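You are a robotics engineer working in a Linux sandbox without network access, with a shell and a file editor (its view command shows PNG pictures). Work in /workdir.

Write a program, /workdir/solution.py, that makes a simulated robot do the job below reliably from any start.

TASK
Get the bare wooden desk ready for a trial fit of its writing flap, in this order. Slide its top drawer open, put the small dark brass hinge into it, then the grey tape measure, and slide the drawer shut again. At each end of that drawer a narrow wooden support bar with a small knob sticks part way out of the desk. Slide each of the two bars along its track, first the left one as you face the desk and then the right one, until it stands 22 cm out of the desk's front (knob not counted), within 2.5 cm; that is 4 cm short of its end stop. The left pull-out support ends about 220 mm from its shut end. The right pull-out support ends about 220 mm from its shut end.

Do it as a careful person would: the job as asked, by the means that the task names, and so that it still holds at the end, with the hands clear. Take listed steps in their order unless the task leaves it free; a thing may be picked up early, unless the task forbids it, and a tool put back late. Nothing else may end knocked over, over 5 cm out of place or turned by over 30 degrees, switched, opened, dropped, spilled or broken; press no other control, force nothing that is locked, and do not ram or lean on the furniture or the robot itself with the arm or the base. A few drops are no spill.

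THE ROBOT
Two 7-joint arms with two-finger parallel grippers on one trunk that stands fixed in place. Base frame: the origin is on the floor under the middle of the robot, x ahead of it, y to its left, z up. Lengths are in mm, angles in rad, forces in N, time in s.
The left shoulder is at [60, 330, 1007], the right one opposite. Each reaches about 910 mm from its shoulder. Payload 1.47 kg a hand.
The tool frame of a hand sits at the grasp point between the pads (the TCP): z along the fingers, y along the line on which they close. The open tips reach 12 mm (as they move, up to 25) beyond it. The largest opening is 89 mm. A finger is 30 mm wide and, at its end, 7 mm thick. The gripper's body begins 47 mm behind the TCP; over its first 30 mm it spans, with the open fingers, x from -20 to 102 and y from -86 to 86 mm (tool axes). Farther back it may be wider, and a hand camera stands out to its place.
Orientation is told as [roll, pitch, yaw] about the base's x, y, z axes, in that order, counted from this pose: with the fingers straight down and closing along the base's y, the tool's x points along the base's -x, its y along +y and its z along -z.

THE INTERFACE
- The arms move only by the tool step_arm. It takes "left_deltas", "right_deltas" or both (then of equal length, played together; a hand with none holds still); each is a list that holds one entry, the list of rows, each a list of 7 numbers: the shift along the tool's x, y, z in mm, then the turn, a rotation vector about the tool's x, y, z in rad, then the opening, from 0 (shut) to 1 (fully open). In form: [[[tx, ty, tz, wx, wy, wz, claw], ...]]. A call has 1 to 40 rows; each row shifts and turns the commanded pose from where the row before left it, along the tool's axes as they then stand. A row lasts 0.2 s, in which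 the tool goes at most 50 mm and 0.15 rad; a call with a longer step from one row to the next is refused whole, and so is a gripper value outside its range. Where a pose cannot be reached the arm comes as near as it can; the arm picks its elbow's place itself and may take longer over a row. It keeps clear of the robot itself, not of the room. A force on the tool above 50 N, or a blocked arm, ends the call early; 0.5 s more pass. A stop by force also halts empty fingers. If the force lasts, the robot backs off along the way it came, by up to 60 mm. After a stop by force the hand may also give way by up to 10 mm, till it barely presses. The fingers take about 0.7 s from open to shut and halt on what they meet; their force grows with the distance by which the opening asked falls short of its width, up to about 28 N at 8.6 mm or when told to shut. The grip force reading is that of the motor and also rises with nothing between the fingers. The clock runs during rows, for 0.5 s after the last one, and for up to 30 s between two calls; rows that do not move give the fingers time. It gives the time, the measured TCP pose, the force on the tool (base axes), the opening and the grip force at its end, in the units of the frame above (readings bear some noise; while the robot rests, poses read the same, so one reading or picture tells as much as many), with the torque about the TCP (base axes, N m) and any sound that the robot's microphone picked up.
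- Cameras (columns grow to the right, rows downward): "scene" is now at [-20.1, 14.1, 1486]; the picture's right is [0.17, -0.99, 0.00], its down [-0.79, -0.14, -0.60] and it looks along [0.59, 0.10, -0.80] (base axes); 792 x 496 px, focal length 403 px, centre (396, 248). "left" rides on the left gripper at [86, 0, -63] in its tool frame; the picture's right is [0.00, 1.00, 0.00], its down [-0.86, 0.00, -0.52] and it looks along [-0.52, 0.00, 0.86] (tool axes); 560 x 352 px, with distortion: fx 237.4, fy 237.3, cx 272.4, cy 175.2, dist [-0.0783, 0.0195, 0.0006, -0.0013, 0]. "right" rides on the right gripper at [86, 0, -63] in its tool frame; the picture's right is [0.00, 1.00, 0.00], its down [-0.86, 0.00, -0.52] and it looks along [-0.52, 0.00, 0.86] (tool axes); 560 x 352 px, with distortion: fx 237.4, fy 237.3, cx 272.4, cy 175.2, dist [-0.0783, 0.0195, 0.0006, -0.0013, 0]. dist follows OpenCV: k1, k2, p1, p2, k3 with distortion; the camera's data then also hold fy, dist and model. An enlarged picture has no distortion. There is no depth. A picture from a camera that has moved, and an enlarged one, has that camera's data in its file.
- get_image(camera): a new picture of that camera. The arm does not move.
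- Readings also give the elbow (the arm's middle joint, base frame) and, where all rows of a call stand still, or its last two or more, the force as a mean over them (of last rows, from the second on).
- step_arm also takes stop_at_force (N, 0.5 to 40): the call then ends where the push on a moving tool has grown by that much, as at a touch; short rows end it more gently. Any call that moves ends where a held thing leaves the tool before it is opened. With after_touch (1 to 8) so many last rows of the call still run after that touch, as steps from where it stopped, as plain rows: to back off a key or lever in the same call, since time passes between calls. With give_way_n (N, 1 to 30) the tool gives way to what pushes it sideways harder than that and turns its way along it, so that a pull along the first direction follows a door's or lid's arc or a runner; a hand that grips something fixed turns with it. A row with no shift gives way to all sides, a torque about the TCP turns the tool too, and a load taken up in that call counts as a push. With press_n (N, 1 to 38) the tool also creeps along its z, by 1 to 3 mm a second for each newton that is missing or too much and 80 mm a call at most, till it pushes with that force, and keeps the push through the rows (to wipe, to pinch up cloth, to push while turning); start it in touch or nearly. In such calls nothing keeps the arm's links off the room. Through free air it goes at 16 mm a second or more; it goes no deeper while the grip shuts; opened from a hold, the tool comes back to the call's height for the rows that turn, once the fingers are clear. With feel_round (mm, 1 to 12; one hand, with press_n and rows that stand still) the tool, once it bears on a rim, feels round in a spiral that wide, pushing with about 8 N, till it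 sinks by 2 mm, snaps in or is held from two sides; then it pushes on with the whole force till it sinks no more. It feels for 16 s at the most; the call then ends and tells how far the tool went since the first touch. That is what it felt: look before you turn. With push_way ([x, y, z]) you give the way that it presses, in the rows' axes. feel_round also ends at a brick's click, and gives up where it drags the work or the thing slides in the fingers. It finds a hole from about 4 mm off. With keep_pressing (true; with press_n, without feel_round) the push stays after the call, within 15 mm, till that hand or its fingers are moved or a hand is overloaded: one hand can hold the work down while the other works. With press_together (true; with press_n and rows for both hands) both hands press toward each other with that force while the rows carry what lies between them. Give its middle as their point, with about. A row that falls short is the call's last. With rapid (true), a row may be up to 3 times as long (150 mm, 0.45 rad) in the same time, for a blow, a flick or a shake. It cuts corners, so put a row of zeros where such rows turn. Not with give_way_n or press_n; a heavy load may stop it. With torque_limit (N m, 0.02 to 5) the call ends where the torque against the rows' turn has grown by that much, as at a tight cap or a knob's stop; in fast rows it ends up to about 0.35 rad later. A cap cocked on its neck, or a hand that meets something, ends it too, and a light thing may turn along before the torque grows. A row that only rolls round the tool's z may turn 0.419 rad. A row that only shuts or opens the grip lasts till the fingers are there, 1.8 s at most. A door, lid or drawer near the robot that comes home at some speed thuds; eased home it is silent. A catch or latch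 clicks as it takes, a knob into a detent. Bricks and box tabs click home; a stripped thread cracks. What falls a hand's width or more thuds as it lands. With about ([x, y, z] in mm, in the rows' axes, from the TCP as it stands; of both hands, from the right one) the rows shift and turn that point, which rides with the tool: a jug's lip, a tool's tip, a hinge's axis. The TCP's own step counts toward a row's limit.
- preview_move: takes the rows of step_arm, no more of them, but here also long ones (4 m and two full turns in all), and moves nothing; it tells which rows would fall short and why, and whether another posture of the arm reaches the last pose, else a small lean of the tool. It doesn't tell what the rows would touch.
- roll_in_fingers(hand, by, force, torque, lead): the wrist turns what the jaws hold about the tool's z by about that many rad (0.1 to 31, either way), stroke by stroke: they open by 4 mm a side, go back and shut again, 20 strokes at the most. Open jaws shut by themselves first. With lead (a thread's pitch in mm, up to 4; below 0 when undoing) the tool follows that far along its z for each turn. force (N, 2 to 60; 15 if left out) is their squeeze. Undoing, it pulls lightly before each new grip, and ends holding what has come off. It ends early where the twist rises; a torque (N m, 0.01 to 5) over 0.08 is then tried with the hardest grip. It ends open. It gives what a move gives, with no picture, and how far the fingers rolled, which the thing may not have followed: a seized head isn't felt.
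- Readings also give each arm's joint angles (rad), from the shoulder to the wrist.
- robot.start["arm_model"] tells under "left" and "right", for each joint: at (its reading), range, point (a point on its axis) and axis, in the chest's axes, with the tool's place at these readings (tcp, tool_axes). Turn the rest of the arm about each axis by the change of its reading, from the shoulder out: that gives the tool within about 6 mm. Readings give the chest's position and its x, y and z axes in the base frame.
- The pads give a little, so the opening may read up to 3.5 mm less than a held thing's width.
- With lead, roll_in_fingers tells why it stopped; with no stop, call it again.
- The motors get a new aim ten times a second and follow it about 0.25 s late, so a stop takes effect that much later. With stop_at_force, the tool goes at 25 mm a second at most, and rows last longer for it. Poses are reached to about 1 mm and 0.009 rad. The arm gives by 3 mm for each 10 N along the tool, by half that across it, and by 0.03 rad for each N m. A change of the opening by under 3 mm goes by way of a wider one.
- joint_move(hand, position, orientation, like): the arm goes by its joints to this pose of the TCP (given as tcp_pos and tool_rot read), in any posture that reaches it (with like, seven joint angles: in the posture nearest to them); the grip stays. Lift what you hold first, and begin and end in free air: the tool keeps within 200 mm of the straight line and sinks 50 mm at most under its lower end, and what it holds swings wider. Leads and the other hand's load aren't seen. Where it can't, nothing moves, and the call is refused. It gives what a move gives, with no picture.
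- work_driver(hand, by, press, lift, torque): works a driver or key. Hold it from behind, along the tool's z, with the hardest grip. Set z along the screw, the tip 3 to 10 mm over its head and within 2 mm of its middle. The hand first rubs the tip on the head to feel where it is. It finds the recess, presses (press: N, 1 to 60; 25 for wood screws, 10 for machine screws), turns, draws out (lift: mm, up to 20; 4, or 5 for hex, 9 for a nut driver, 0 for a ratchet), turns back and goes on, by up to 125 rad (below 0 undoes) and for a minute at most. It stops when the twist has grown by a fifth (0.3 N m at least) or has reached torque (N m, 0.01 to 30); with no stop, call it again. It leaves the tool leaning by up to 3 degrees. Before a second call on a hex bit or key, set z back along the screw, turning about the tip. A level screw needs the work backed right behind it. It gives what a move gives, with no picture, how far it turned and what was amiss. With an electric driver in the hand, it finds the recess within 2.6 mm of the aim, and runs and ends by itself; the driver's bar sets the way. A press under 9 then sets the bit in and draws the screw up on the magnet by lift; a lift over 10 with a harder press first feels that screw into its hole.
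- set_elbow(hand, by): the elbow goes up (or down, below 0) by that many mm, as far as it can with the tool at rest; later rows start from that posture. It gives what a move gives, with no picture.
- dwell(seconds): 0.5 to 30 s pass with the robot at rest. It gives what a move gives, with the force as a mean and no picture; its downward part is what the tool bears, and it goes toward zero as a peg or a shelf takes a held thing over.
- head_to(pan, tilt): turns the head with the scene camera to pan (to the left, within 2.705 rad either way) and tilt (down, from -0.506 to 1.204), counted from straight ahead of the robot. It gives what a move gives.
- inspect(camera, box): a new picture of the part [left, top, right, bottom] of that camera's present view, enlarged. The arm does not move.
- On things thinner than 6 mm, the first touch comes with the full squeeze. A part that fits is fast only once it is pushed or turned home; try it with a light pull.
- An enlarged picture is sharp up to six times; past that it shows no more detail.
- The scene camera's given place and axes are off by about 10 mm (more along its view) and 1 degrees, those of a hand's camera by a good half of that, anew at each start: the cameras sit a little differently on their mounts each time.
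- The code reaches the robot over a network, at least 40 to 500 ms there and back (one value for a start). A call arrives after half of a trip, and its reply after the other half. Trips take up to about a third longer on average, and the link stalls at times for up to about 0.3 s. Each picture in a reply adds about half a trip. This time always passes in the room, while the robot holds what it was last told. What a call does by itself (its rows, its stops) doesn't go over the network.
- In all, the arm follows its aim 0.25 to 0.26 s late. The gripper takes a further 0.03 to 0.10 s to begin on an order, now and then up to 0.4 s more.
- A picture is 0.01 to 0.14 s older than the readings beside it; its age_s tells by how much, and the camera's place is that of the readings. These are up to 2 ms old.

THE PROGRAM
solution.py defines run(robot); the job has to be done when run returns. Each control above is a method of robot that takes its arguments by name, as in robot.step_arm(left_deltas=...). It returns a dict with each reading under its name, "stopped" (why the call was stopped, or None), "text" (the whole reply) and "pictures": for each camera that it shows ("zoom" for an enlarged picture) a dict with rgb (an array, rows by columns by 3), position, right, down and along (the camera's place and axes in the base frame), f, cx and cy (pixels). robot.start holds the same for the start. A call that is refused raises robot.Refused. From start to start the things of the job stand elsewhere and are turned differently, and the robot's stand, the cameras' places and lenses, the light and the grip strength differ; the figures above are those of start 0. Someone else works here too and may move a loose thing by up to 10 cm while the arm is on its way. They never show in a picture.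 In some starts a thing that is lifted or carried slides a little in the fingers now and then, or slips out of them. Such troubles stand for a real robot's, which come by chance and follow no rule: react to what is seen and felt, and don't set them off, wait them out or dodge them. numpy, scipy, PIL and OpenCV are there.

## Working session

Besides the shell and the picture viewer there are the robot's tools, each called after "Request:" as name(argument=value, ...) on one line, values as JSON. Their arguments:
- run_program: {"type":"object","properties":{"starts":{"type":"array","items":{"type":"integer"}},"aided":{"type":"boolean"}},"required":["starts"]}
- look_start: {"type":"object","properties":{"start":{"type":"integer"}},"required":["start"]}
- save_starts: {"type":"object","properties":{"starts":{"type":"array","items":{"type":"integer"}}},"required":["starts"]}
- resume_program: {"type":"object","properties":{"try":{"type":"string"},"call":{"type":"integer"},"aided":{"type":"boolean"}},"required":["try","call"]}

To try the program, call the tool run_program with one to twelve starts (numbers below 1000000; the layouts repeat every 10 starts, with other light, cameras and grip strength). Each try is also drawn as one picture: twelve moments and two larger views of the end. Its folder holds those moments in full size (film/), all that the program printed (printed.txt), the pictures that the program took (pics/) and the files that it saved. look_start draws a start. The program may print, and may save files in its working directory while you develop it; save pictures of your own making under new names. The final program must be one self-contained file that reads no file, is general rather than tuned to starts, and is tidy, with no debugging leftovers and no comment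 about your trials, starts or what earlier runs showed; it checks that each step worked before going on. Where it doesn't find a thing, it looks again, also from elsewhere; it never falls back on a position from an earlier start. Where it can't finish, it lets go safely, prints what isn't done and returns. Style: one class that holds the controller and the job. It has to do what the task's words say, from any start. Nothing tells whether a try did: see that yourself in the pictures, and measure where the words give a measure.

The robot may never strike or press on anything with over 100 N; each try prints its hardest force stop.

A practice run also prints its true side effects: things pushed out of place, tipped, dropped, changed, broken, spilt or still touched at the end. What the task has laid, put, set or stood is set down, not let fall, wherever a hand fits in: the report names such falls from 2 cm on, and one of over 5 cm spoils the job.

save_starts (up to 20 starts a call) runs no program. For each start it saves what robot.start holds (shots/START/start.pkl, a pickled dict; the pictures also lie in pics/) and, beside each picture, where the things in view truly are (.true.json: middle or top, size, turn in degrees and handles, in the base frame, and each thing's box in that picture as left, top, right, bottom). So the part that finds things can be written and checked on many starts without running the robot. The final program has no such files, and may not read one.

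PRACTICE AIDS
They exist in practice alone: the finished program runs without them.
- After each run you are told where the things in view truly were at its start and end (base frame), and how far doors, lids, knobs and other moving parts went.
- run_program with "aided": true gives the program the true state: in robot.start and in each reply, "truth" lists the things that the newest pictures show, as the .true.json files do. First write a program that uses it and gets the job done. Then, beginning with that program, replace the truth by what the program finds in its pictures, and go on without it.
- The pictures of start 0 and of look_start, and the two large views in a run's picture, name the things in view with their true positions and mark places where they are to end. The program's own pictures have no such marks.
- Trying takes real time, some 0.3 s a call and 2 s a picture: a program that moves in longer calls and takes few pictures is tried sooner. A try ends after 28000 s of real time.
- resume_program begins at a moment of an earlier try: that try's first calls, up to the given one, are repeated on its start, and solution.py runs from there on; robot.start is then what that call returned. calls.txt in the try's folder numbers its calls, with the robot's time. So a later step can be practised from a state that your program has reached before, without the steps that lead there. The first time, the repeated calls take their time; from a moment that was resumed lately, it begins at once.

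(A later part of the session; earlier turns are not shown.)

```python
            place, axes = self.pose(hand)
            aside = max(SIDE[hand] * self.in_base(place)[1], 200)
            self.go(hand, [(self.in_desk(mirrored(np.array([340, aside, 1050]), hand)), axes)])
            self.park(hand)
        self.frame = self.head_frame = self.see_desk()
        knobs = {}
        for hand in SIDE:
            edge = self.see_edge(self.look_down(hand, 60, SIDE[hand] * DRAWER_KNOB[1], True),
                                 SIDE[hand] * DRAWER_KNOB[1], DESK_TOP, 0)
            require(edge is not None, "the desk's front edge is not in sight")
            knobs[hand] = self.in_base(self.see_drawer_knob(hand, -edge))
        across = knobs["left"] - knobs["right"]
        require(abs(np.linalg.norm(across) - 2 * DRAWER_KNOB[1]) < 12,
                "the drawer's knobs are not as far apart as they should be")
        axes = turn(np.degrees(np.arctan2(-across[0], across[1])))
        self.frame = ((knobs["left"] + knobs["right"]) / 2 - axes @ (DRAWER_KNOB * [1, 0, 1]), axes)
        self.drawer_out = -self.see_edge(self.look_down(hand, 25, -DRAWER_KNOB[1]),
                                         -DRAWER_KNOB[1], DESK_TOP, 0) * 0

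    def open_drawer(self):
        self.slide_drawer(float(np.clip(self.frame[0][0] - 380, 205, 240)), 12)

    def slide_drawer(self, goal, tolerance):
        """Slides the top drawer by the knob nearer to the robot's middle, and checks by sight."""
        hand = min(SIDE, key=lambda hand: abs(self.in_base(mirrored(DRAWER_KNOB, hand))[1]))
        knob = self.see_drawer_knob(hand, self.drawer_out)
        self.drawer_out = DRAWER_KNOB[0] - knob[0]
        if abs(self.drawer_out - goal) <= tolerance:
            return
        axes = hand_axes(45)
        self.go(hand, [(knob + [-28, 0, 30], axes), (knob + [-22, 0, 7], axes)], width=62, step=30)
        require(self.touch(hand, (knob + [5, 0, 7], axes), step=3), "the drawer's front is not felt")
        self.go(hand, [(self.pose(hand)[0] - 5 * AHEAD, axes)])
        self.pinch(hand, 32, 6)
        start = self.pose(hand)[0]
        end = start + (self.drawer_out - goal) * AHEAD
        if goal > 0:
            self.move(hand, [(end, axes)], step=15, give_way_n=6)
        else:
            if self.drawer_out > 25:
                self.move(hand, [(end - 25 * AHEAD, axes)], step=15, give_way_n=6)
            place, axes = self.pose(hand)
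            self.touch(hand, (np.r_[end[0] + 8, place[1:]], axes), step=1, force=12)
        self.drawer_out -= self.pose(hand)[0][0] - start[0]
        self.let_go(hand, 62)
        self.drawer_out = DRAWER_KNOB[0] - self.see_drawer_knob(hand, self.drawer_out)[0]
        require(abs(self.drawer_out - goal) <= tolerance,
                f"the drawer stands {self.drawer_out:.0f} mm out")

    def slide_bar(self, hand):
        """Slides the support bar on that hand's side by its knob, and checks by sight."""
        knob = self.see_bar_knob(hand, 130)
        out = BAR_KNOB[0] - knob[0]
        if abs(out - BAR_GOAL) > 8:
            axes = hand_axes(15 if out > 70 else 40)
            grip = knob - axes @ [9, 0, 13]
            self.go(hand, [(grip + [-25, 0, 80], axes), (grip + [-10, 0, 30], axes)], width=49)
            require(not self.touch(hand, (grip, axes), step=5, force=5), "the way is not free")
            self.pinch(hand, 17, 5)
            start = self.pose(hand)[0]
            self.move(hand, [(start + (out - BAR_GOAL) * AHEAD, axes)], step=12, give_way_n=6)
            out -= self.pose(hand)[0][0] - start[0]
            self.let_go(hand, 49)
            out = BAR_KNOB[0] - self.see_bar_knob(hand, out)[0]
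        require(abs(out - BAR_GOAL) <= 10, f"the bar stands {out:.0f} mm out")
        print(f"The {hand} bar stands {out:.0f} mm out.")

    def stow(self, name):
        """Takes a thing from the writing surface, sets it down in the drawer and checks by sight."""
        self.search(name)
        if self.in_drawer(name):
            return
        self.approach_thing(name)
        plan = self.plan_grasp(name)
        if plan is None:
            require(name == "hinge", "there is no room to grasp it")
            self.drag_clear(name)
            plan = self.plan_grasp(name)
            require(plan is not None, "there is no room to grasp it yet")
        self.grasp(name, plan)
        self.carry(plan)
        self.notice(self.look_down(plan.hand, *plan.slot[0][:2]), name)
        require(self.in_drawer(name), "it is not to be seen in the drawer")

    def in_drawer(self, name):
        return name in self.things and self.things[name].place[2] == DRAWER_FLOOR

    def approach_thing(self, name):
        """Looks at a thing and its neighbours from close above."""
        place = self.things[name].place
        hand = min(SIDE, key=lambda hand: self.stretch(hand, (place, hand_axes(20))))
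        view = self.look_down(hand, min(place[0], 130), place[1])
        require(self.notice(view, name) and not self.in_drawer(name), "it is no longer there")

    def grasp(self, name, plan):
        """Comes down on a thing, with a last look from just above it, and pinches it."""
        hand, planned = plan.hand, self.things[name]
        thin = planned.shape.height < 10
        self.take_up(hand)
        self.go(hand, [plan.hover], width=plan.width)
        require(not self.touch(hand, raised(plan.pose, 15 if thin else 55), step=5),
                "something is in the hand's way")
        require(self.notice(self.look(hand), name), "it is no longer there")
        thing = self.things[name]
        turned = (thing.yaw - planned.yaw + 90) % 180 - 90
        require(np.linalg.norm(thing.place - planned.place) < 8 and abs(turned) < 10,
                "it has been moved")
        self.tried.append(plan.kind)
        pose = self.grasp_pose(thing, plan.tilt, plan.yaw + turned, plan.size, plan.width)
        self.go(hand, [raised(pose, 10 if thin else 50)])
        if thin:
            require(self.touch(hand, raised(pose, -5)), "the writing surface is not felt")
            require(self.pose(hand)[0][2] - pose[0][2] < 1.8, "a finger has come down on something")
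        else:
            require(not self.touch(hand, pose, step=4), "a finger has come down on something")
        self.pinch(hand, plan.size, 3.5 if thin else 7)
        self.carrying = True

    def carry(self, plan):
        """Carries what the hand holds low over the desk and sets it on the drawer's floor."""
        hand = plan.hand
        self.go(hand, [raised(self.pose(hand), plan.lift)], step=12)
        self.go(hand, [plan.over_slot, raised(plan.slot, 25)], step=25)
        require(self.touch(hand, raised(plan.slot, -15), force=4), "the drawer's floor is not felt")
        self.carrying = False
        self.let_go(hand, plan.width, back=0)

    def drag_clear(self, name):
        """Slides a flat thing with the shut fingertips to where there is room to grasp it."""
        plan = self.plan_drag(name)
        require(plan is not None, "there is no room to grasp or to slide it")
        hand = plan.hand
        self.take_up(hand)
        self.go(hand, [plan.hover], width=0)
        require(not self.touch(hand, raised(plan.pose, 10), step=5), "something is in the hand's way")
        require(self.touch(hand, raised(plan.pose, -6)), "it is not felt")
        place, axes = self.pose(hand)
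        self.move(hand, [(place + plan.shift, axes)], step=6, press_n=6,
                  push_way=(axes.T @ -UP).tolist())
        self.things[name].place = self.things[name].place + plan.shift
        self.let_go(hand, 0, back=0)
        self.approach_thing(name)

    # ------------------------------------------------------------ planning

    def solids(self, without):
        """The faces of all that a hand over the writing surface has to keep clear of."""
        loose = [self.body(thing) for name, thing in self.things.items() if name != without]
        return DESK_SOLIDS + [faces(np.vstack([points, points * [1, 1, 0] + DESK_TOP * UP]))
                              for points in loose if points[:, 2].min() > DRAWER_RIM]

    @staticmethod
    def body(thing):
        return thing.shape.points @ turn(thing.yaw).T + thing.place

    @staticmethod
    def room_along(poses, points, solids):
        return clearance(np.vstack([points @ axes.T + place
                                    for place, axes in between(poses, 20, 0.2)]), solids)

    def stretch(self, hand, pose):
        """The distance from the shoulder to the wrist with the hand in that pose."""
        place, axes = pose
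        arm = (self.in_desk(mirrored(SHOULDER, hand)) - place) @ axes + [0, 0, 247]
        return np.hypot(np.hypot(*arm[:2]) - 76, arm[2])

    def strain(self, hand, poses):
        """A cost that grows toward the end of the arm's reach, and is infinite beyond it."""
        spare = WRIST_REACH - max(self.stretch(hand, pose) for pose in poses)
        if spare < 10:
            return np.inf
        return max(0, 45 - spare) + (0 if hand == self.busy else 10)

    def reachable(self, hand, poses):
        first = [] if hand == self.busy else [self.ready_pose(hand)]
        rows = self.rows(hand, first + poses, step=np.inf, twist=np.inf)
        return "every row is in reach" in self.robot.preview_move(**{hand + "_deltas": [rows]})["text"]

    @staticmethod
    def grasp_pose(thing, tilt, yaw, size, width):
        """A flat thing is taken with the fingertips on the desk, a thick one round its middle."""
        axes = hand_axes(tilt, yaw)
        if thing.shape.height > 10:
            return thing.place + (thing.shape.height / 2 + 4) * UP - axes @ [0, 0, 7], axes
        place = thing.place - axes @ [min(0, 2 / np.tan(np.radians(tilt)) - 15), 0, tip_reach(size)]
        place[2] = thing.place[2] - (axes @ [-15, 0, tip_reach(width)])[2]
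        return place, axes

    def slot_pose(self, thing, tilt, pose):
        """Where to set a thing down in the drawer: straight ahead of it, beside what lies there."""
        taken = [other.place[1] for name, other in self.things.items() if self.in_drawer(name)]
        y = min((y for y in range(-240, 241, 5) if all(abs(y - other) > 95 for other in taken)),
                key=lambda y: abs(y - thing.place[1]))
        axes = hand_axes(min(tilt, 35))
        x = -22 - (axes @ [102, 0, -60])[0]
        return np.array([x, y, pose[0][2] - DESK_TOP + DRAWER_FLOOR]), axes

    def grasp_options(self, name, thing, solids):
        """All grasps of a thing that have room and lie within reach, with their costs."""
        for (rank, (offset, size)), flip, tilt in product(
                enumerate(thing.shape.grips), (0, 180), (5, 12, 20, 30, 40, 50)):
            yaw = (thing.yaw + offset + flip + 180) % 360 - 180
            if abs(yaw) > 110:
                continue
            width = min(FULL_WIDTH, size + (11 if thing.shape.height < 10 else 30))
            pose = self.grasp_pose(thing, tilt, yaw, size, width)
            hover = raised(pose, FREE_HEIGHT - pose[0][2])
            room = self.room_along([hover, pose], hand_points(width), solids)
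            if room < 2:
                continue
            for hand in SIDE:
                kind = (name, hand, size, tilt)
                cost = (25 * rank + abs(tilt - 12) / 2 + abs(yaw) / 4 + 3 * max(0, 10 - room)
                        + self.strain(hand, [hover, pose]) + 12 * self.tried.count(kind))
                if np.isfinite(cost):
                    yield Record(cost=cost, kind=kind, hand=hand, tilt=tilt, yaw=yaw, size=size,
                                 width=width, pose=pose, hover=hover)

    def plan_grasp(self, name):
        """The best grasp from which there is a free way into the drawer, or None."""
        thing, solids = self.things[name], self.solids(name)
        for plan in sorted(self.grasp_options(name, thing, solids), key=lambda plan: plan.cost):
            plan.slot = self.slot_pose(thing, plan.tilt, plan.pose)
            load = (self.body(thing) - plan.pose[0]) @ plan.pose[1]
            points = np.vstack([hand_points(plan.size), load])
            for plan.lift in (20, 50, 85):
                lifted = raised(plan.pose, plan.lift)
                plan.over_slot = raised(plan.slot, lifted[0][2] - plan.slot[0][2])
                if self.room_along([lifted, plan.over_slot], points, solids) > 5:
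                    if self.reachable(plan.hand, [plan.hover, plan.pose, lifted, plan.over_slot,
                                                  plan.slot]):
                        return plan
                    break
        return None

    def plan_drag(self, name):
        """The shortest free slide of a flat thing to a place with an easy grasp, or None."""
        thing, solids = self.things[name], self.solids(name)
        presses = []
        for tilt, yaw, hand in product((15, 30, 45), range(-90, 91, 30), SIDE):
            axes = hand_axes(tilt, yaw)
            pose = (thing.place + 4 * UP - axes @ [-15, 0, tip_reach(0)], axes)
            hover = raised(pose, FREE_HEIGHT - pose[0][2])
            room = self.room_along([hover, pose], hand_points(0), solids)
            cost = tilt / 2 + abs(yaw) / 4 + 3 * max(0, 10 - room) + self.strain(hand, [hover, pose])
            if room > 2 and np.isfinite(cost):
                presses.append(Record(cost=cost, hand=hand, pose=pose, hover=hover))
        presses.sort(key=lambda press: press.cost)
        body = self.body(thing)
        least = min(clearance(body, solids), 3) - 1
        shifts = grid(range(-140, 61, 20), range(-100, 101, 20), [0])
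        for shift in sorted(shifts, key=np.linalg.norm)[1:]:
            goal = Record(**{**vars(thing), "place": thing.place + shift})
            swept = np.vstack([body + shift * part for part in np.linspace(0, 1, 8)])
            if (goal.place[0] < 45 or clearance(swept, solids) < least
                    or clearance(body + shift, solids) < 25
                    or all(plan.cost > 55 for plan in self.grasp_options(name, goal, solids))):
                continue
            for press in presses:
                way = [press.pose, (press.pose[0] + shift, press.pose[1])]
                way.append(raised(way[1], FREE_HEIGHT - way[1][0][2]))
                if (self.room_along(way, hand_points(0), solids) > 2
                        and self.reachable(press.hand, [press.hover] + way)):
                    return Record(**vars(press), shift=shift)
        return None

    # ------------------------------------------------------------ seeing

    def see_desk(self):
        """The desk's frame from its silhouette in the head camera."""
        for pan in (0.0, 0.45, -0.45, 0.9, -0.9):
            self.call("head_to", pan=pan, tilt=0.85)
            view = make_view(self.picture("scene"), (np.zeros(3), np.eye(3)))
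            warm = cv2.GaussianBlur(warmth(view.rgb), (0, 0), 1)
            wood = (warm > np.median(warm) + 0.25) & (view.rgb[..., 0] > 30)
            count, labels, stats, centres = cv2.connectedComponentsWithStats(wood.astype(np.uint8))
            if count < 2:
                continue
            largest = 1 + np.argmax(stats[1:, cv2.CC_STAT_AREA])
            ray = np.linalg.solve(view.lens @ view.axes, [*centres[largest], 1])
            middle = view.eye + ray * (730 - view.eye[2]) / ray[2]
            found, score = fit(
                view, wood_cue(view.rgb, np.median(warm[labels == largest])),
                lambda at: [outline(view, DESK_SHAPE @ turn(at[3]).T + at[:3])],
                [(*(middle - turn(yaw) @ [back, 0, 730]), yaw)
                 for back in (140, 200, 260) for yaw in range(-30, 31, 10)],
                (30, 30, 30, 5), (24, 12, 6, 3))
            if score > 0.4 and abs(found[2]) < 70:
                self.head_frame = (found[:3], turn(found[3]))
                return found[:3] * [1, 1, 0], turn(found[3])
        raise RuntimeError("the desk is not in sight")

    @staticmethod
    def front_cue(view):
        return wood_cue(view.rgb, np.percentile(warmth(view.rgb[:len(view.rgb) // 3]), 60))

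    def see_edge(self, view, y, height, near):
        """The x of the wooden edge that stands against the floor around (near, y), or None."""
        ends = grid([0], (-75, 75), [0])
        (x, _), score = fit(view, self.front_cue(view),
                            lambda at: [project(view, ends @ turn(at[1]).T + [at[0], y, height])],
                            [(near + off, 0) for off in range(-70, 71, 4)], (3, 2), (5, 2.5))
        return x if score > 0.3 else None

    def see_drawer_knob(self, hand, out):
        """The drawer's knob on that hand's side, seen from above, with the drawer about that far out."""
        knob = mirrored(DRAWER_KNOB, hand)
        for off in (0, 40, -40, 110, -110):
            view = self.look_down(hand, 25 - out - off, knob[1], True)
            edge = self.see_edge(view, knob[1], DESK_TOP if out + off < 10 else DRAWER_RIM, -out - off)
            if edge is None or not 0 < view.eye[0] - edge < 50:
                continue
            (x, y), score = fit(
                view, self.front_cue(view),
                lambda at: [outline(view, DRAWER_KNOB_SHAPE + knob + [at[0], at[1], 0])],
                [(edge, y) for y in range(-70, 71, 4)], (3, 3), (4, 2))
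            if score > 0.18 and abs(x - edge) < 6:
                return knob + [edge, y, 0]
        raise RuntimeError("the drawer's knob is not in sight")

    def see_bar_knob(self, hand, out):
        """The brass knob of the bar on that hand's side, seen from straight above."""
        knob = mirrored(BAR_KNOB, hand)
        for elsewhere in (200, 60, 260, 0, 130):
            view = self.look_down(hand, knob[0] - out - 15, knob[1])
            (seen, y), score = fit(
                view, brass_cue(view.rgb, np.median(view.rgb, (0, 1))),
                lambda at: [outline(view, BAR_KNOB_SHAPE + knob + [-at[0], at[1], 0])],
                list(product(range(0, 270, 4), (-7, 0, 7))), (3, 3), (4, 2))
            if score > 0.22 and -15 < out - seen < 45:
                return knob + [-seen, y, 0]
            out = seen if score > 0.22 else elsewhere
        raise RuntimeError("the bar's knob is not in sight")

    def search(self, name):
        """Looks for a thing with the head camera, then with a hand over the drawer and the desk."""
        self.things.pop(name, None)
        if self.notice(self.look_from_head(), name):
            return
        for x, y in product((-self.drawer_out / 2, 100, 30 - self.drawer_out), (50, -200, 260)):
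            hand = "left" if self.in_base(np.array([x, y, 0]))[1] > 0 else "right"
            if self.notice(self.look_down(hand, x, y), name):
                return
        raise RuntimeError("it is nowhere to be seen")

    def notice(self, view, name):
        """Notes the places of the loose things in a view; tells whether the named one is there."""
        found = {other: self.locate(view, other) for other in SHAPES}
        self.things.update({other: thing for other, thing in found.items() if thing})
        return found[name] is not None

    def surfaces(self, view):
        """Grids of points on the writing surface and the drawer's floor, and which of them show."""
        for xs, ys, height in ((np.arange(5, 300, 5), np.arange(-380, 381, 5), DESK_TOP),
                               (np.arange(20 - self.drawer_out, 70, 5), np.arange(-325, 326, 5),
                                DRAWER_FLOOR)):
            points = grid(xs, ys, [height]).reshape(len(xs), len(ys), 3)
            shows = sample(view.covered.astype(float), project(view, points)) == 0
            if height == DRAWER_FLOOR:
                slope = (view.eye[0] - points[..., 0]) / (view.eye[2] - height)
                rim, top = (points[..., 0] + slope * (z - height) for z in (DRAWER_RIM, DESK_TOP))
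                shows &= (rim > 18 - self.drawer_out) & (np.maximum(rim, top) < 0)
            if shows.sum() > 100:
                yield points, shows

    def locate(self, view, name):
        """The best fit of a loose thing on the writing surface or in the drawer, or None."""
        cue, least, detail = LOOKS[name]
        fits = []
        for points, shows in self.surfaces(view):
            pixels = project(view, points[shows]).round().astype(int)
            field = cue(view.rgb, np.median(view.rgb[pixels[:, 1], pixels[:, 0]], 0) + 1)
            middles = project(view, points + SHAPES[name][0].height / 2 * UP)
            plan = np.nan_to_num(sample(softened(view, field, 1), middles)) * shows
            size = np.ptp(SHAPES[name][0].points[:, 0]) / 5
            blobs = gaussian_filter(plan, size / 4) - gaussian_filter(plan, size * 0.7)
            peaks = np.argwhere((blobs == maximum_filter(blobs, int(size))) & (blobs > 0.1))
            for peak in sorted(map(tuple, peaks), key=lambda peak: -blobs[peak])[:3]:
                fits += [self.fit_thing(view, field, shape, points[peak], detail)
                         for shape in SHAPES[name]]
        best = max(fits, key=lambda thing: thing.score, default=None)
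        return best if best and best.score > least else None

    @staticmethod
    def fit_thing(view, field, shape, near, detail):
        """Fits a shape's place and yaw close to a point, lengthwise and crosswise."""
        def lines(at):
            return [outline(view, shape.points @ turn(at[2]).T + [at[0], at[1], near[2]])]

        gap = max(1.5, detail * view.lens[0, 0] / np.linalg.norm(near - view.eye))
        refine = partial(fit, view, field, lines, spread=(2 * detail, 2 * detail, 10))
        offsets = (-4 * detail, 0, 4 * detail)
        at, _ = refine(list(product(near[0] + np.array(offsets), near[1] + np.array(offsets),
                                    range(0, 180, 15) if shape.grips else [0])),
                       gaps=(4 * gap, 2 * gap))
        at, score = max((refine([at + [0, 0, yaw]], gaps=(2 * gap, gap))
                         for yaw in ((0, 90) if shape.grips else [0])), key=lambda fit: fit[1])
        return Record(place=np.r_[at[:2], near[2]], yaw=at[2], shape=shape, score=score)

    def picture(self, camera):
        return self.call("get_image", camera=camera)["pictures"][camera]

    def look_from_head(self):
        """An enlarged head camera view of the writing surface and the drawer."""
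        self.withdraw()
        view = make_view(self.picture("scene"), self.head_frame)
        pixels = project(view, np.vstack([grid([300], (-400, 400), [DESK_TOP + 40]),
                                          grid([-self.drawer_out], (-350, 350), [DRAWER_RIM])]))
        box = np.clip([pixels.min(0), pixels.max(0)], 0, view.rgb.shape[1::-1]).astype(int)
        zoom = self.call("inspect", camera="scene", box=box.ravel().tolist())["pictures"]["zoom"]
        return make_view(zoom, self.head_frame)

    def look_down(self, hand, x, y, calibrate=False):
        """Brings a hand's camera above a place, leaning the hand as its reach asks, and looks."""
        away = np.linalg.norm((self.in_base(np.array([x, y, 0])) - mirrored(SHOULDER, hand))[:2])
        axes = hand_axes(np.clip((away - 330) / 8, 10, 40))
        self.take_up(hand)
        self.go(hand, [(np.r_[[x, y] - (axes @ CAMERA)[:2], FREE_HEIGHT], axes)], width=FULL_WIDTH)
        return self.look(hand, calibrate)

    def look(self, hand, calibrate=False):
        """A hand camera's view, with its mount corrected and the hand itself masked."""
        view = make_view(self.picture(hand), self.frame)
        place, axes = self.pose(hand)
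        width = self.state[hand + "_grip_width"]
        if calibrate:
            self.calibrate(hand, view, place, axes, width)
        view = remounted(view, self.mounts[hand][0])
        for part in (finger_points(width - 3, 1), finger_points(width - 3, -1),
                     np.vstack([PALM, PALM - [60, 0, 0]])):
            cv2.fillConvexPoly(view.covered, outline(view, part @ axes.T + place).astype(np.int32), 1)
        view.covered = cv2.dilate(view.covered, np.ones((5, 5), np.uint8))
        return view

    def calibrate(self, hand, view, place, axes, width):
        """Finds how a hand's camera sits on its mount from where the open fingertips show."""
        edge = FINGER_EDGE + [0, width / 2, tip_reach(width)]
        edges = [(edge * [1, -1, 1]) @ axes.T + place, edge[::-1] @ axes.T + place]
        light = np.log(view.rgb.mean(2) + 8)
        mount = fit(view, np.clip(np.median(light) - light, 0, 1.2),
                    lambda change: [project(remounted(view, change), edge) for edge in edges],
                    grid((-6, 0, 6), (-6, 0, 6), range(-18, 31, 8)) @ np.eye(3, 4),
                    (3, 3, 4, 0.5), (8, 4, 1.5))
        if abs(mount[0][3]) < 2 and mount[1] > self.mounts[hand][1]:
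            self.mounts[hand] = mount

    # ------------------------------------------------------------ moving

    def call(self, control, **arguments):
        reply = getattr(self.robot, control)(**arguments)
        self.state.update(reply)
        return reply

    def in_base(self, point):
        return self.frame[0] + self.frame[1] @ point

    def in_desk(self, point):
        return (point - self.frame[0]) @ self.frame[1]

    def pose(self, hand):
        axes = Rotation.from_euler("xyz", self.state[hand + "_tool_rot"]).as_matrix()
        return (self.in_desk(np.array(self.state[hand + "_tcp_pos"])),
                self.frame[1].T @ axes @ np.diag([-1.0, 1, -1]))

    def ready_pose(self, hand):
        return self.in_desk(mirrored(READY, hand)), self.frame[1].T @ hand_axes(0)

    def rows(self, hand, poses, step, twist=0.12):
        path = between([self.pose(hand)] + poses, step, twist)
        return [np.r_[(end - start) @ axes, Rotation.from_matrix(axes.T @ end_axes).as_rotvec(),
                      self.widths[hand] / FULL_WIDTH].tolist()
                for (start, axes), (end, end_axes) in zip(path, path[1:])]

    def move(self, hand, poses, width=None, step=40, **feel):
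        """Moves a hand through the poses; returns why it was stopped, or None."""
        if width is not None:
            self.widths[hand] = width
        rows = self.rows(hand, poses, step)
        for first in range(0, len(rows), 40):
            stopped = self.call("step_arm", **{hand + "_deltas": [rows[first:first + 40]]},
                                **feel)["stopped"]
            if self.carrying and ("left the tool" in (stopped or "")
                                  or self.state[hand + "_grip_width"] < 15):
                self.carrying = False
                raise RuntimeError("it has slipped out of the fingers")
            if stopped:
                return stopped
        return None

    def go(self, hand, poses, **how):
        """A move through free air, which has to arrive."""
        stopped = self.move(hand, poses, **how)
        require(not stopped, stopped)
        require(np.linalg.norm(self.pose(hand)[0] - poses[-1][0]) < 10, "the arm falls short")

    def touch(self, hand, pose, step=2, force=3):
        """Feels its way toward a pose; tells whether the hand met something."""
        return self.move(hand, [pose], step=step, stop_at_force=force) is not None

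    def set_width(self, hand, widths):
        self.widths[hand] = widths[-1]
        rows = [[0, 0, 0, 0, 0, 0, float(width / FULL_WIDTH)] for width in widths]
        return self.call("step_arm", **{hand + "_deltas": [rows]})["stopped"]

    def pinch(self, hand, size, tolerance):
        """Shuts the fingers slowly on something of about that size."""
        stopped = self.set_width(hand, [*np.arange(self.widths[hand] - 3.2, size - 10, -3.2), 0])
        require(not stopped, stopped)
        require(abs(self.state[hand + "_grip_width"] - size) < tolerance, "the grip has missed")

    def let_go(self, hand, width, back=12):
        """Opens the fingers to that width and lifts the hand out to free height."""
        self.set_width(hand, [width])
        place, axes = self.pose(hand)
        place = place + [-back, 0, 30]
        self.go(hand, [(place, axes), (np.r_[place[:2], max(place[2], FREE_HEIGHT)],
                                       hand_axes(10) if back else axes)], step=30)

    def take_up(self, hand):
        """Makes that hand the working one, with the other one parked."""
        if self.busy != hand:
            self.withdraw()
            self.busy = hand
            self.go(hand, [self.ready_pose(hand)], width=FULL_WIDTH)

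    def park(self, hand):
        self.call("joint_move", hand=hand, position=mirrored(PARKED, hand).tolist(),
                  orientation=[0, 0, np.pi], like=PARKED_JOINTS)

    def withdraw(self):
        """Sets down or releases whatever the working hand holds, and parks that hand."""
        hand = self.busy
        if hand is None:
            return
        try:
            if self.carrying:
                self.carrying = False
                self.touch(hand, raised(self.pose(hand), DRAWER_FLOOR - self.pose(hand)[0][2]),
                           step=3, force=4)
            place = self.pose(hand)[0]
            if place[2] < FREE_HEIGHT - 15:
                width = self.state[hand + "_grip_width"] + (12 if self.widths[hand] == 0 else 0)
                on_knob = place[0] < -self.drawer_out or abs(place[1]) > 355
                self.let_go(hand, min(width, FULL_WIDTH), back=12 if on_knob else 0)
            self.go(hand, [self.ready_pose(hand)], width=FULL_WIDTH)
            self.park(hand)
            self.busy = None
        except (RuntimeError, self.robot.Refused) as trouble:
            print(f"The {hand} hand is not parked: {trouble}.")


def run(robot):
    DeskJob(robot).run()
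```

```text
New file created successfully at /workdir/dev/job.py
```

```bash
cd /workdir && wc -l dev/job.py && sed -n 1,360p dev/job.py
```

```text
836 dev/job.py
"""Gets the desk ready: hinge and tape measure into the top drawer, then both support bars out.

Lengths are in mm and angles in degrees. Places are given in the desk's frame: its origin is on
the floor under the middle of the desk's front, x runs into the desk, y to the left and z up.
Everything is found by fitting the outline of its known shape to a colour cue in a picture.
"""
from functools import partial
from itertools import product
from types import SimpleNamespace as Record

import cv2
import numpy as np
from scipy.ndimage import gaussian_filter, map_coordinates, maximum_filter
from scipy.optimize import minimize
from scipy.spatial import ConvexHull
from scipy.spatial.transform import Rotation

SIDE = {"left": 1, "right": -1}
SHOULDER = np.array([60.0, 330, 1007])      # base frame, left arm
READY = np.array([330.0, 330, 1050])
PARKED = np.array([210.0, 570, 1050])
PARKED_JOINTS = [-0.5, -0.78, -0.33, 2.4, -0.23, 1.5, -0.7]
FULL_WIDTH = 89.0
WRIST_REACH = 649.0

DESK_TOP = 760.0
DRAWER_FLOOR = 642.0
DRAWER_RIM = 738.0
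DRAWER_KNOB = np.array([-20.0, 210, 686])   # left knob of the shut drawer
BAR_KNOB = np.array([-16.0, 388, 690])      # knob of the left bar at its shut end
BAR_GOAL = 220.0
FREE_HEIGHT = 885.0                         # a hand this high passes over all loose things
UP = np.array([0.0, 0, 1])
AHEAD = np.array([1.0, 0, 0])


# ---------------------------------------------------------------- geometry

def turn(yaw):
    return Rotation.from_euler("z", yaw, degrees=True).as_matrix()


def hand_axes(tilt, yaw=0.0):
    """Tool axes with the camera on the far side and the fingers leaning forward by tilt."""
    cos, sin = np.cos(np.radians(tilt)), np.sin(np.radians(tilt))
    return turn(yaw) @ np.array([[cos, 0, sin], [0, -1, 0], [sin, 0, -cos]])


def mirrored(point, hand):
    return point * [1, SIDE[hand], 1]


def raised(pose, height):
    return pose[0] + height * UP, pose[1]


def between(poses, step, twist=0.12):
    """Evenly spaced poses along straight lines through the given ones."""
    path = [poses[0]]
    for (start, axes), (end, end_axes) in zip(poses, poses[1:]):
        spin = Rotation.from_matrix(axes.T @ end_axes).as_rotvec()
        count = max(np.linalg.norm(end - start) / step, np.linalg.norm(spin) / twist, 1)
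        for part in np.linspace(0, 1, int(np.ceil(count)) + 1)[1:]:
            path.append((start + (end - start) * part,
                         axes @ Rotation.from_rotvec(spin * part).as_matrix()))
    return path


def grid(xs, ys, zs):
    return np.array(list(product(xs, ys, zs)), float)


def lathe(profile, axis):
    """Points of a round body, from (place along the axis, radius) pairs."""
    angles = np.linspace(0, 2 * np.pi, 20, endpoint=False)
    return np.roll([[place, radius * np.cos(a), radius * np.sin(a)]
                    for place, radius in profile for a in angles], axis, 1)


def faces(points):
    return np.unique(ConvexHull(points).equations.round(4), axis=0)


def clearance(points, solids):
    """How far the points stay outside the convex solids, each given by its faces."""
    return min(((points @ solid[:, :3].T + solid[:, 3]).max(1).min() for solid in solids),
               default=np.inf)


def tip_reach(width):
    """How far the fingertips, which swing on an arc, reach beyond the TCP."""
    return np.sqrt(55 ** 2 - (width / 2 - 9) ** 2) - 30


def finger_points(width, side):
    depths = np.arange(0, 74, 6.1)
    thickness = np.interp(depths, (0, 25, 46, 61), (7, 10, 19, 41))
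    return np.vstack([grid((-15, 0, 15), side * (width / 2 + np.linspace(0, thick, 3)),
                           [tip_reach(width) - depth]) for depth, thick in zip(depths, thickness)])


def hand_points(width):
    return np.vstack([finger_points(width, 1), finger_points(width, -1), HAND_BODY])


PALM = grid((-20, 0, 20), range(-45, 46, 15), [-47])
HAND_BODY = np.vstack([PALM, grid((-38, -13, 13, 38), range(-55, 56, 22), (-77, -105)),
                       grid((45, 70, 102), (-18, 0, 18), (-60, -95)),
                       lathe([(-back, 60) for back in range(130, 340, 40)], 2)])
CAMERA = np.array([86.0, 0, -63])
FINGER_EDGE = np.array([[15, 7, -20], [15, 7, 0], [15, 0.5, 0], [-15, 0, 0], [-15, 0, -30]])

DESK_SHAPE = np.vstack([grid((0, 440), (-420, 420), (50, 775)),
                        grid((205, 440), (-426, 426), (1045, 1060))])
DESK_SOLIDS = [faces(grid((227, 440), (-420, 420), (DESK_TOP, 1060))),
               faces(grid((203, 440), (-428, 428), (1038, 1075)))] + [
    faces(np.vstack([grid((0, 440), ys, (700, 780)), grid((203, 440), ys, [1060])]))
    for ys in ((398, 422), (-398, -422))]
DRAWER_KNOB_SHAPE = lathe([(9, 9), (2, 16), (-1, 16), (-8, 8)], 0)
BAR_KNOB_SHAPE = lathe([(7, 4.5), (2, 8.5), (-1, 8.5), (-6, 6)], 0)
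TAPE_SHAPE = np.vstack([lathe([(-17.5, 25), (-14, 34), (14, 34), (17.5, 25)], 1),
                        grid((-31, 31), (-14, 14), [-33.5])])

# The ways in which each loose thing can rest; a grip is (yaw of the hand to the thing, width).
SHAPES = {
    "hinge": [Record(points=grid((-21.5, 21.5), (-25, 25), (1, 2)), height=5,
                     grips=((0, 50), (90, 43)))],
    "tape measure": [Record(points=TAPE_SHAPE + 33.5 * UP, height=67, grips=((0, 32), (90, 70))),
                     Record(points=TAPE_SHAPE[:, [0, 2, 1]] + 17 * UP, height=34,
                            grips=((0, 67), (90, 70)))],
    "dish": [Record(points=lathe([(41, 74), (42, 74)], 2), height=84, grips=())],
}


# ---------------------------------------------------------------- pictures

def make_view(picture, frame):
    """An undistorted picture with its camera's place and axes in the given frame."""
    origin, axes = frame
    lens = np.array([[picture["f"], 0, picture["cx"]],
                     [0, picture.get("fy", picture["f"]), picture["cy"]], [0, 0, 1.0]])
    rgb = np.asarray(picture["rgb"], np.float32)
    if picture.get("dist") is not None:
        maps = cv2.initUndistortRectifyMap(lens, np.array(picture["dist"], float), None, lens,
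                                           rgb.shape[1::-1], cv2.CV_32FC1)
        rgb = cv2.remap(rgb, *maps, cv2.INTER_LINEAR, borderMode=cv2.BORDER_REPLICATE)
    return Record(rgb=cv2.GaussianBlur(rgb, (0, 0), 0.7), lens=lens,
                  eye=(np.array(picture["position"]) - origin) @ axes,
                  axes=np.array([picture["right"], picture["down"], picture["along"]]) @ axes,
                  covered=np.zeros(rgb.shape[:2], np.uint8))


def remounted(view, change):
    """The view with its camera shifted along its own axes and rolled about its line of sight."""
    return Record(**{**vars(view), "eye": view.eye + change[:3] @ view.axes,
                     "axes": turn(change[3]) @ view.axes})


def project(view, points):
    rays = (points - view.eye) @ (view.lens @ view.axes).T
    return rays[..., :2] / np.maximum(rays[..., 2:], 1.0)


def outline(view, points):
    corners = cv2.convexHull(project(view, points).astype(np.float32))[:, 0].astype(float)
    return np.vstack([corners, corners[:1]])


def sample(field, pixels):
    return map_coordinates(field, [pixels[..., 1], pixels[..., 0]], order=1, cval=np.nan)


def softened(view, field, blur):
    """The blurred field, left undefined where the hand covers the picture."""
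    soft = cv2.GaussianBlur(np.where(view.covered, 0, field).astype(np.float32), (0, 0), blur)
    return np.where(view.covered, np.nan, soft)


def contrast(field, lines, gap):
    """The mean step of the field across the lines, read gap pixels inside and outside them."""
    steps = []
    for line in lines:
        run = np.r_[0, np.cumsum(np.hypot(*np.diff(line, axis=0).T))]
        along = (np.arange(90) + 0.5) / 90 * run[-1]
        index = np.maximum(np.searchsorted(run, along), 1)
        way = (line[index] - line[index - 1]) / np.maximum(np.diff(run)[index - 1, None], 1e-9)
        pixels = line[index - 1] + way * (along - run[index - 1])[:, None]
        out = gap * way[:, ::-1] * [1, -1]
        steps.append(sample(field, pixels - out) - sample(field, pixels + out))
    return np.nan_to_num(steps).mean()


def fit(view, field, lines, starts, spread, gaps):
    """The parameters for which lines(parameters) best follows the field's edges, and its score."""
    coarse = softened(view, field, 0.6 * gaps[0])
    best = np.array(max(starts, key=lambda start: contrast(coarse, lines(start), gaps[0])), float)
    for gap in gaps:
        soft = softened(view, field, 0.6 * gap)
        simplex = best + np.vstack([np.zeros(len(best)), np.diag(spread) * gap / gaps[0]])
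        result = minimize(lambda guess: -contrast(soft, lines(guess), gap), best,
                          method="Nelder-Mead",
                          options={"initial_simplex": simplex, "xatol": 0.2, "fatol": 0.004})
        best = result.x
    return best, -result.fun


def warmth(rgb):
    return np.log((rgb[..., 0] + 8) / (rgb[..., 2] + 8))


def wood_cue(rgb, wood_warmth):
    return np.clip((warmth(rgb) - wood_warmth + 0.37) / 0.28, 0, 1)


def brass_cue(rgb, ground):
    return np.clip(np.log((rgb + 8) / (ground + 8)) @ [-1.3, 2, -0.7], -0.05, 0.25) / 0.22


def dark_grey_cue(rgb, ground):
    rgb = rgb / ground * [150, 118, 84]
    return (np.clip((30 - rgb[..., 0] + rgb[..., 2]) / 20, 0, 1)
            * np.clip((125 - rgb[..., 1]) / 35, 0, 1))


def steel_cue(rgb, ground):
    return np.clip((warmth(ground) - warmth(rgb) - 0.03) / 0.15, 0, 1)


# For each loose thing: its cue, the least score that counts and the finest detail in mm.
LOOKS = {"hinge": (brass_cue, 0.22, 1.5), "tape measure": (dark_grey_cue, 0.3, 3.0),
         "dish": (steel_cue, 0.3, 5.0)}


def require(condition, trouble):
    if not condition:
        raise RuntimeError(trouble)


class DeskJob:
    """The robot's controller and the job that it does."""

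    def __init__(self, robot):
        self.robot = robot
        self.state = dict(robot.start)
        self.frame = (np.zeros(3), np.eye(3))       # the desk in the base frame
        self.head_frame = self.frame                # the same as the head camera sees it
        self.mounts = {hand: (np.zeros(4), 0.0) for hand in SIDE}
        self.widths = {hand: FULL_WIDTH for hand in SIDE}
        self.busy = None                            # the hand that is not parked
        self.carrying = False
        self.drawer_out = 0.0
        self.things = {}
        self.tried = []                             # grasps that have been tried

    # ------------------------------------------------------------ the job

    def run(self):
        steps = [("find the desk", self.find_desk, 3),
                 ("open the top drawer", self.open_drawer, 3),
                 ("put the hinge into the drawer", partial(self.stow, "hinge"), 10),
                 ("put the tape measure into the drawer", partial(self.stow, "tape measure"), 10),
                 ("shut the top drawer", partial(self.slide_drawer, 0.0, 4), 3),
                 ("slide the left bar out", partial(self.slide_bar, "left"), 3),
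                 ("slide the right bar out", partial(self.slide_bar, "right"), 3)]
        for index, (label, step, tries) in enumerate(steps):
            if not any(self.attempt(label, step) for _ in range(tries)):
                print("Not done: " + "; ".join(name for name, _, _ in steps[index:]) + ".")
                return
        print("The job is done.")

    def attempt(self, label, step):
        try:
            step()
            return True
        except (RuntimeError, self.robot.Refused) as trouble:
            print(f"Trying to {label}: {trouble}.")
            return False
        finally:
            self.withdraw()

    def find_desk(self):
        """Places the desk with the head camera, then exactly by both knobs of its top drawer."""
        for hand in SIDE:
            place, axes = self.pose(hand)
            aside = max(SIDE[hand] * self.in_base(place)[1], 200)
            self.go(hand, [(self.in_desk(mirrored(np.array([340, aside, 1050]), hand)), axes)])
            self.park(hand)
        self.frame = self.head_frame = self.see_desk()
        knobs = {}
        for hand in SIDE:
            edge = self.see_edge(self.look_down(hand, 60, SIDE[hand] * DRAWER_KNOB[1], True),
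                                 SIDE[hand] * DRAWER_KNOB[1], DESK_TOP, 0)
            require(edge is not None, "the desk's front edge is not in sight")
            knobs[hand] = self.in_base(self.see_drawer_knob(hand, -edge))
        across = knobs["left"] - knobs["right"]
        require(abs(np.linalg.norm(across) - 2 * DRAWER_KNOB[1]) < 12,
                "the drawer's knobs are not as far apart as they should be")
        axes = turn(np.degrees(np.arctan2(-across[0], across[1])))
        self.frame = ((knobs["left"] + knobs["right"]) / 2 - axes @ (DRAWER_KNOB * [1, 0, 1]), axes)
        self.drawer_out = -self.see_edge(self.look_down(hand, 25, -DRAWER_KNOB[1]),
                                         -DRAWER_KNOB[1], DESK_TOP, 0) * 0

    def open_drawer(self):
        self.slide_drawer(float(np.clip(self.frame[0][0] - 380, 205, 240)), 12)

    def slide_drawer(self, goal, tolerance):
        """Slides the top drawer by the knob nearer to the robot's middle, and checks by sight."""
        hand = min(SIDE, key=lambda hand: abs(self.in_base(mirrored(DRAWER_KNOB, hand))[1]))
        knob = self.see_drawer_knob(hand, self.drawer_out)
        self.drawer_out = DRAWER_KNOB[0] - knob[0]
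        if abs(self.drawer_out - goal) <= tolerance:
            return
        axes = hand_axes(45)
        self.go(hand, [(knob + [-28, 0, 30], axes), (knob + [-22, 0, 7], axes)], width=62, step=30)
        require(self.touch(hand, (knob + [5, 0, 7], axes), step=3), "the drawer's front is not felt")
        self.go(hand, [(self.pose(hand)[0] - 5 * AHEAD, axes)])
        self.pinch(hand, 32, 6)
        start = self.pose(hand)[0]
        end = start + (self.drawer_out - goal) * AHEAD
        if goal > 0:
            self.move(hand, [(end, axes)], step=15, give_way_n=6)
        else:
            if self.drawer_out > 25:
                self.move(hand, [(end - 25 * AHEAD, axes)], step=15, give_way_n=6)
            place, axes = self.pose(hand)
            self.touch(hand, (np.r_[end[0] + 8, place[1:]], axes), step=1, force=12)
        self.drawer_out -= self.pose(hand)[0][0] - start[0]
        self.let_go(hand, 62)
        self.drawer_out = DRAWER_KNOB[0] - self.see_drawer_knob(hand, self.drawer_out)[0]
        require(abs(self.drawer_out - goal) <= tolerance,
                f"the drawer stands {self.drawer_out:.0f} mm out")

    def slide_bar(self, hand):
        """Slides the support bar on that hand's side by its knob, and checks by sight."""
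        knob = self.see_bar_knob(hand, 130)
        out = BAR_KNOB[0] - knob[0]
        if abs(out - BAR_GOAL) > 8:
            axes = hand_axes(15 if out > 70 else 40)
            grip = knob - axes @ [9, 0, 13]
            self.go(hand, [(grip + [-25, 0, 80], axes), (grip + [-10, 0, 30], axes)], width=49)
            require(not self.touch(hand, (grip, axes), step=5, force=5), "the way is not free")
            self.pinch(hand, 17, 5)
            start = self.pose(hand)[0]
            self.move(hand, [(start + (out - BAR_GOAL) * AHEAD, axes)], step=12, give_way_n=6)
            out -= self.pose(hand)[0][0] - start[0]
            self.let_go(hand, 49)
            out = BAR_KNOB[0] - self.see_bar_knob(hand, out)[0]
        require(abs(out - BAR_GOAL) <= 10, f"the bar stands {out:.0f} mm out")
        print(f"The {hand} bar stands {out:.0f} mm out.")

    def stow(self, name):
        """Takes a thing from the writing surface, sets it down in the drawer and checks by sight."""
        self.search(name)
        if self.in_drawer(name):
            return
        self.approach_thing(name)
        plan = self.plan_grasp(name)
        if plan is None:
            require(name == "hinge", "there is no room to grasp it")
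            self.drag_clear(name)
```

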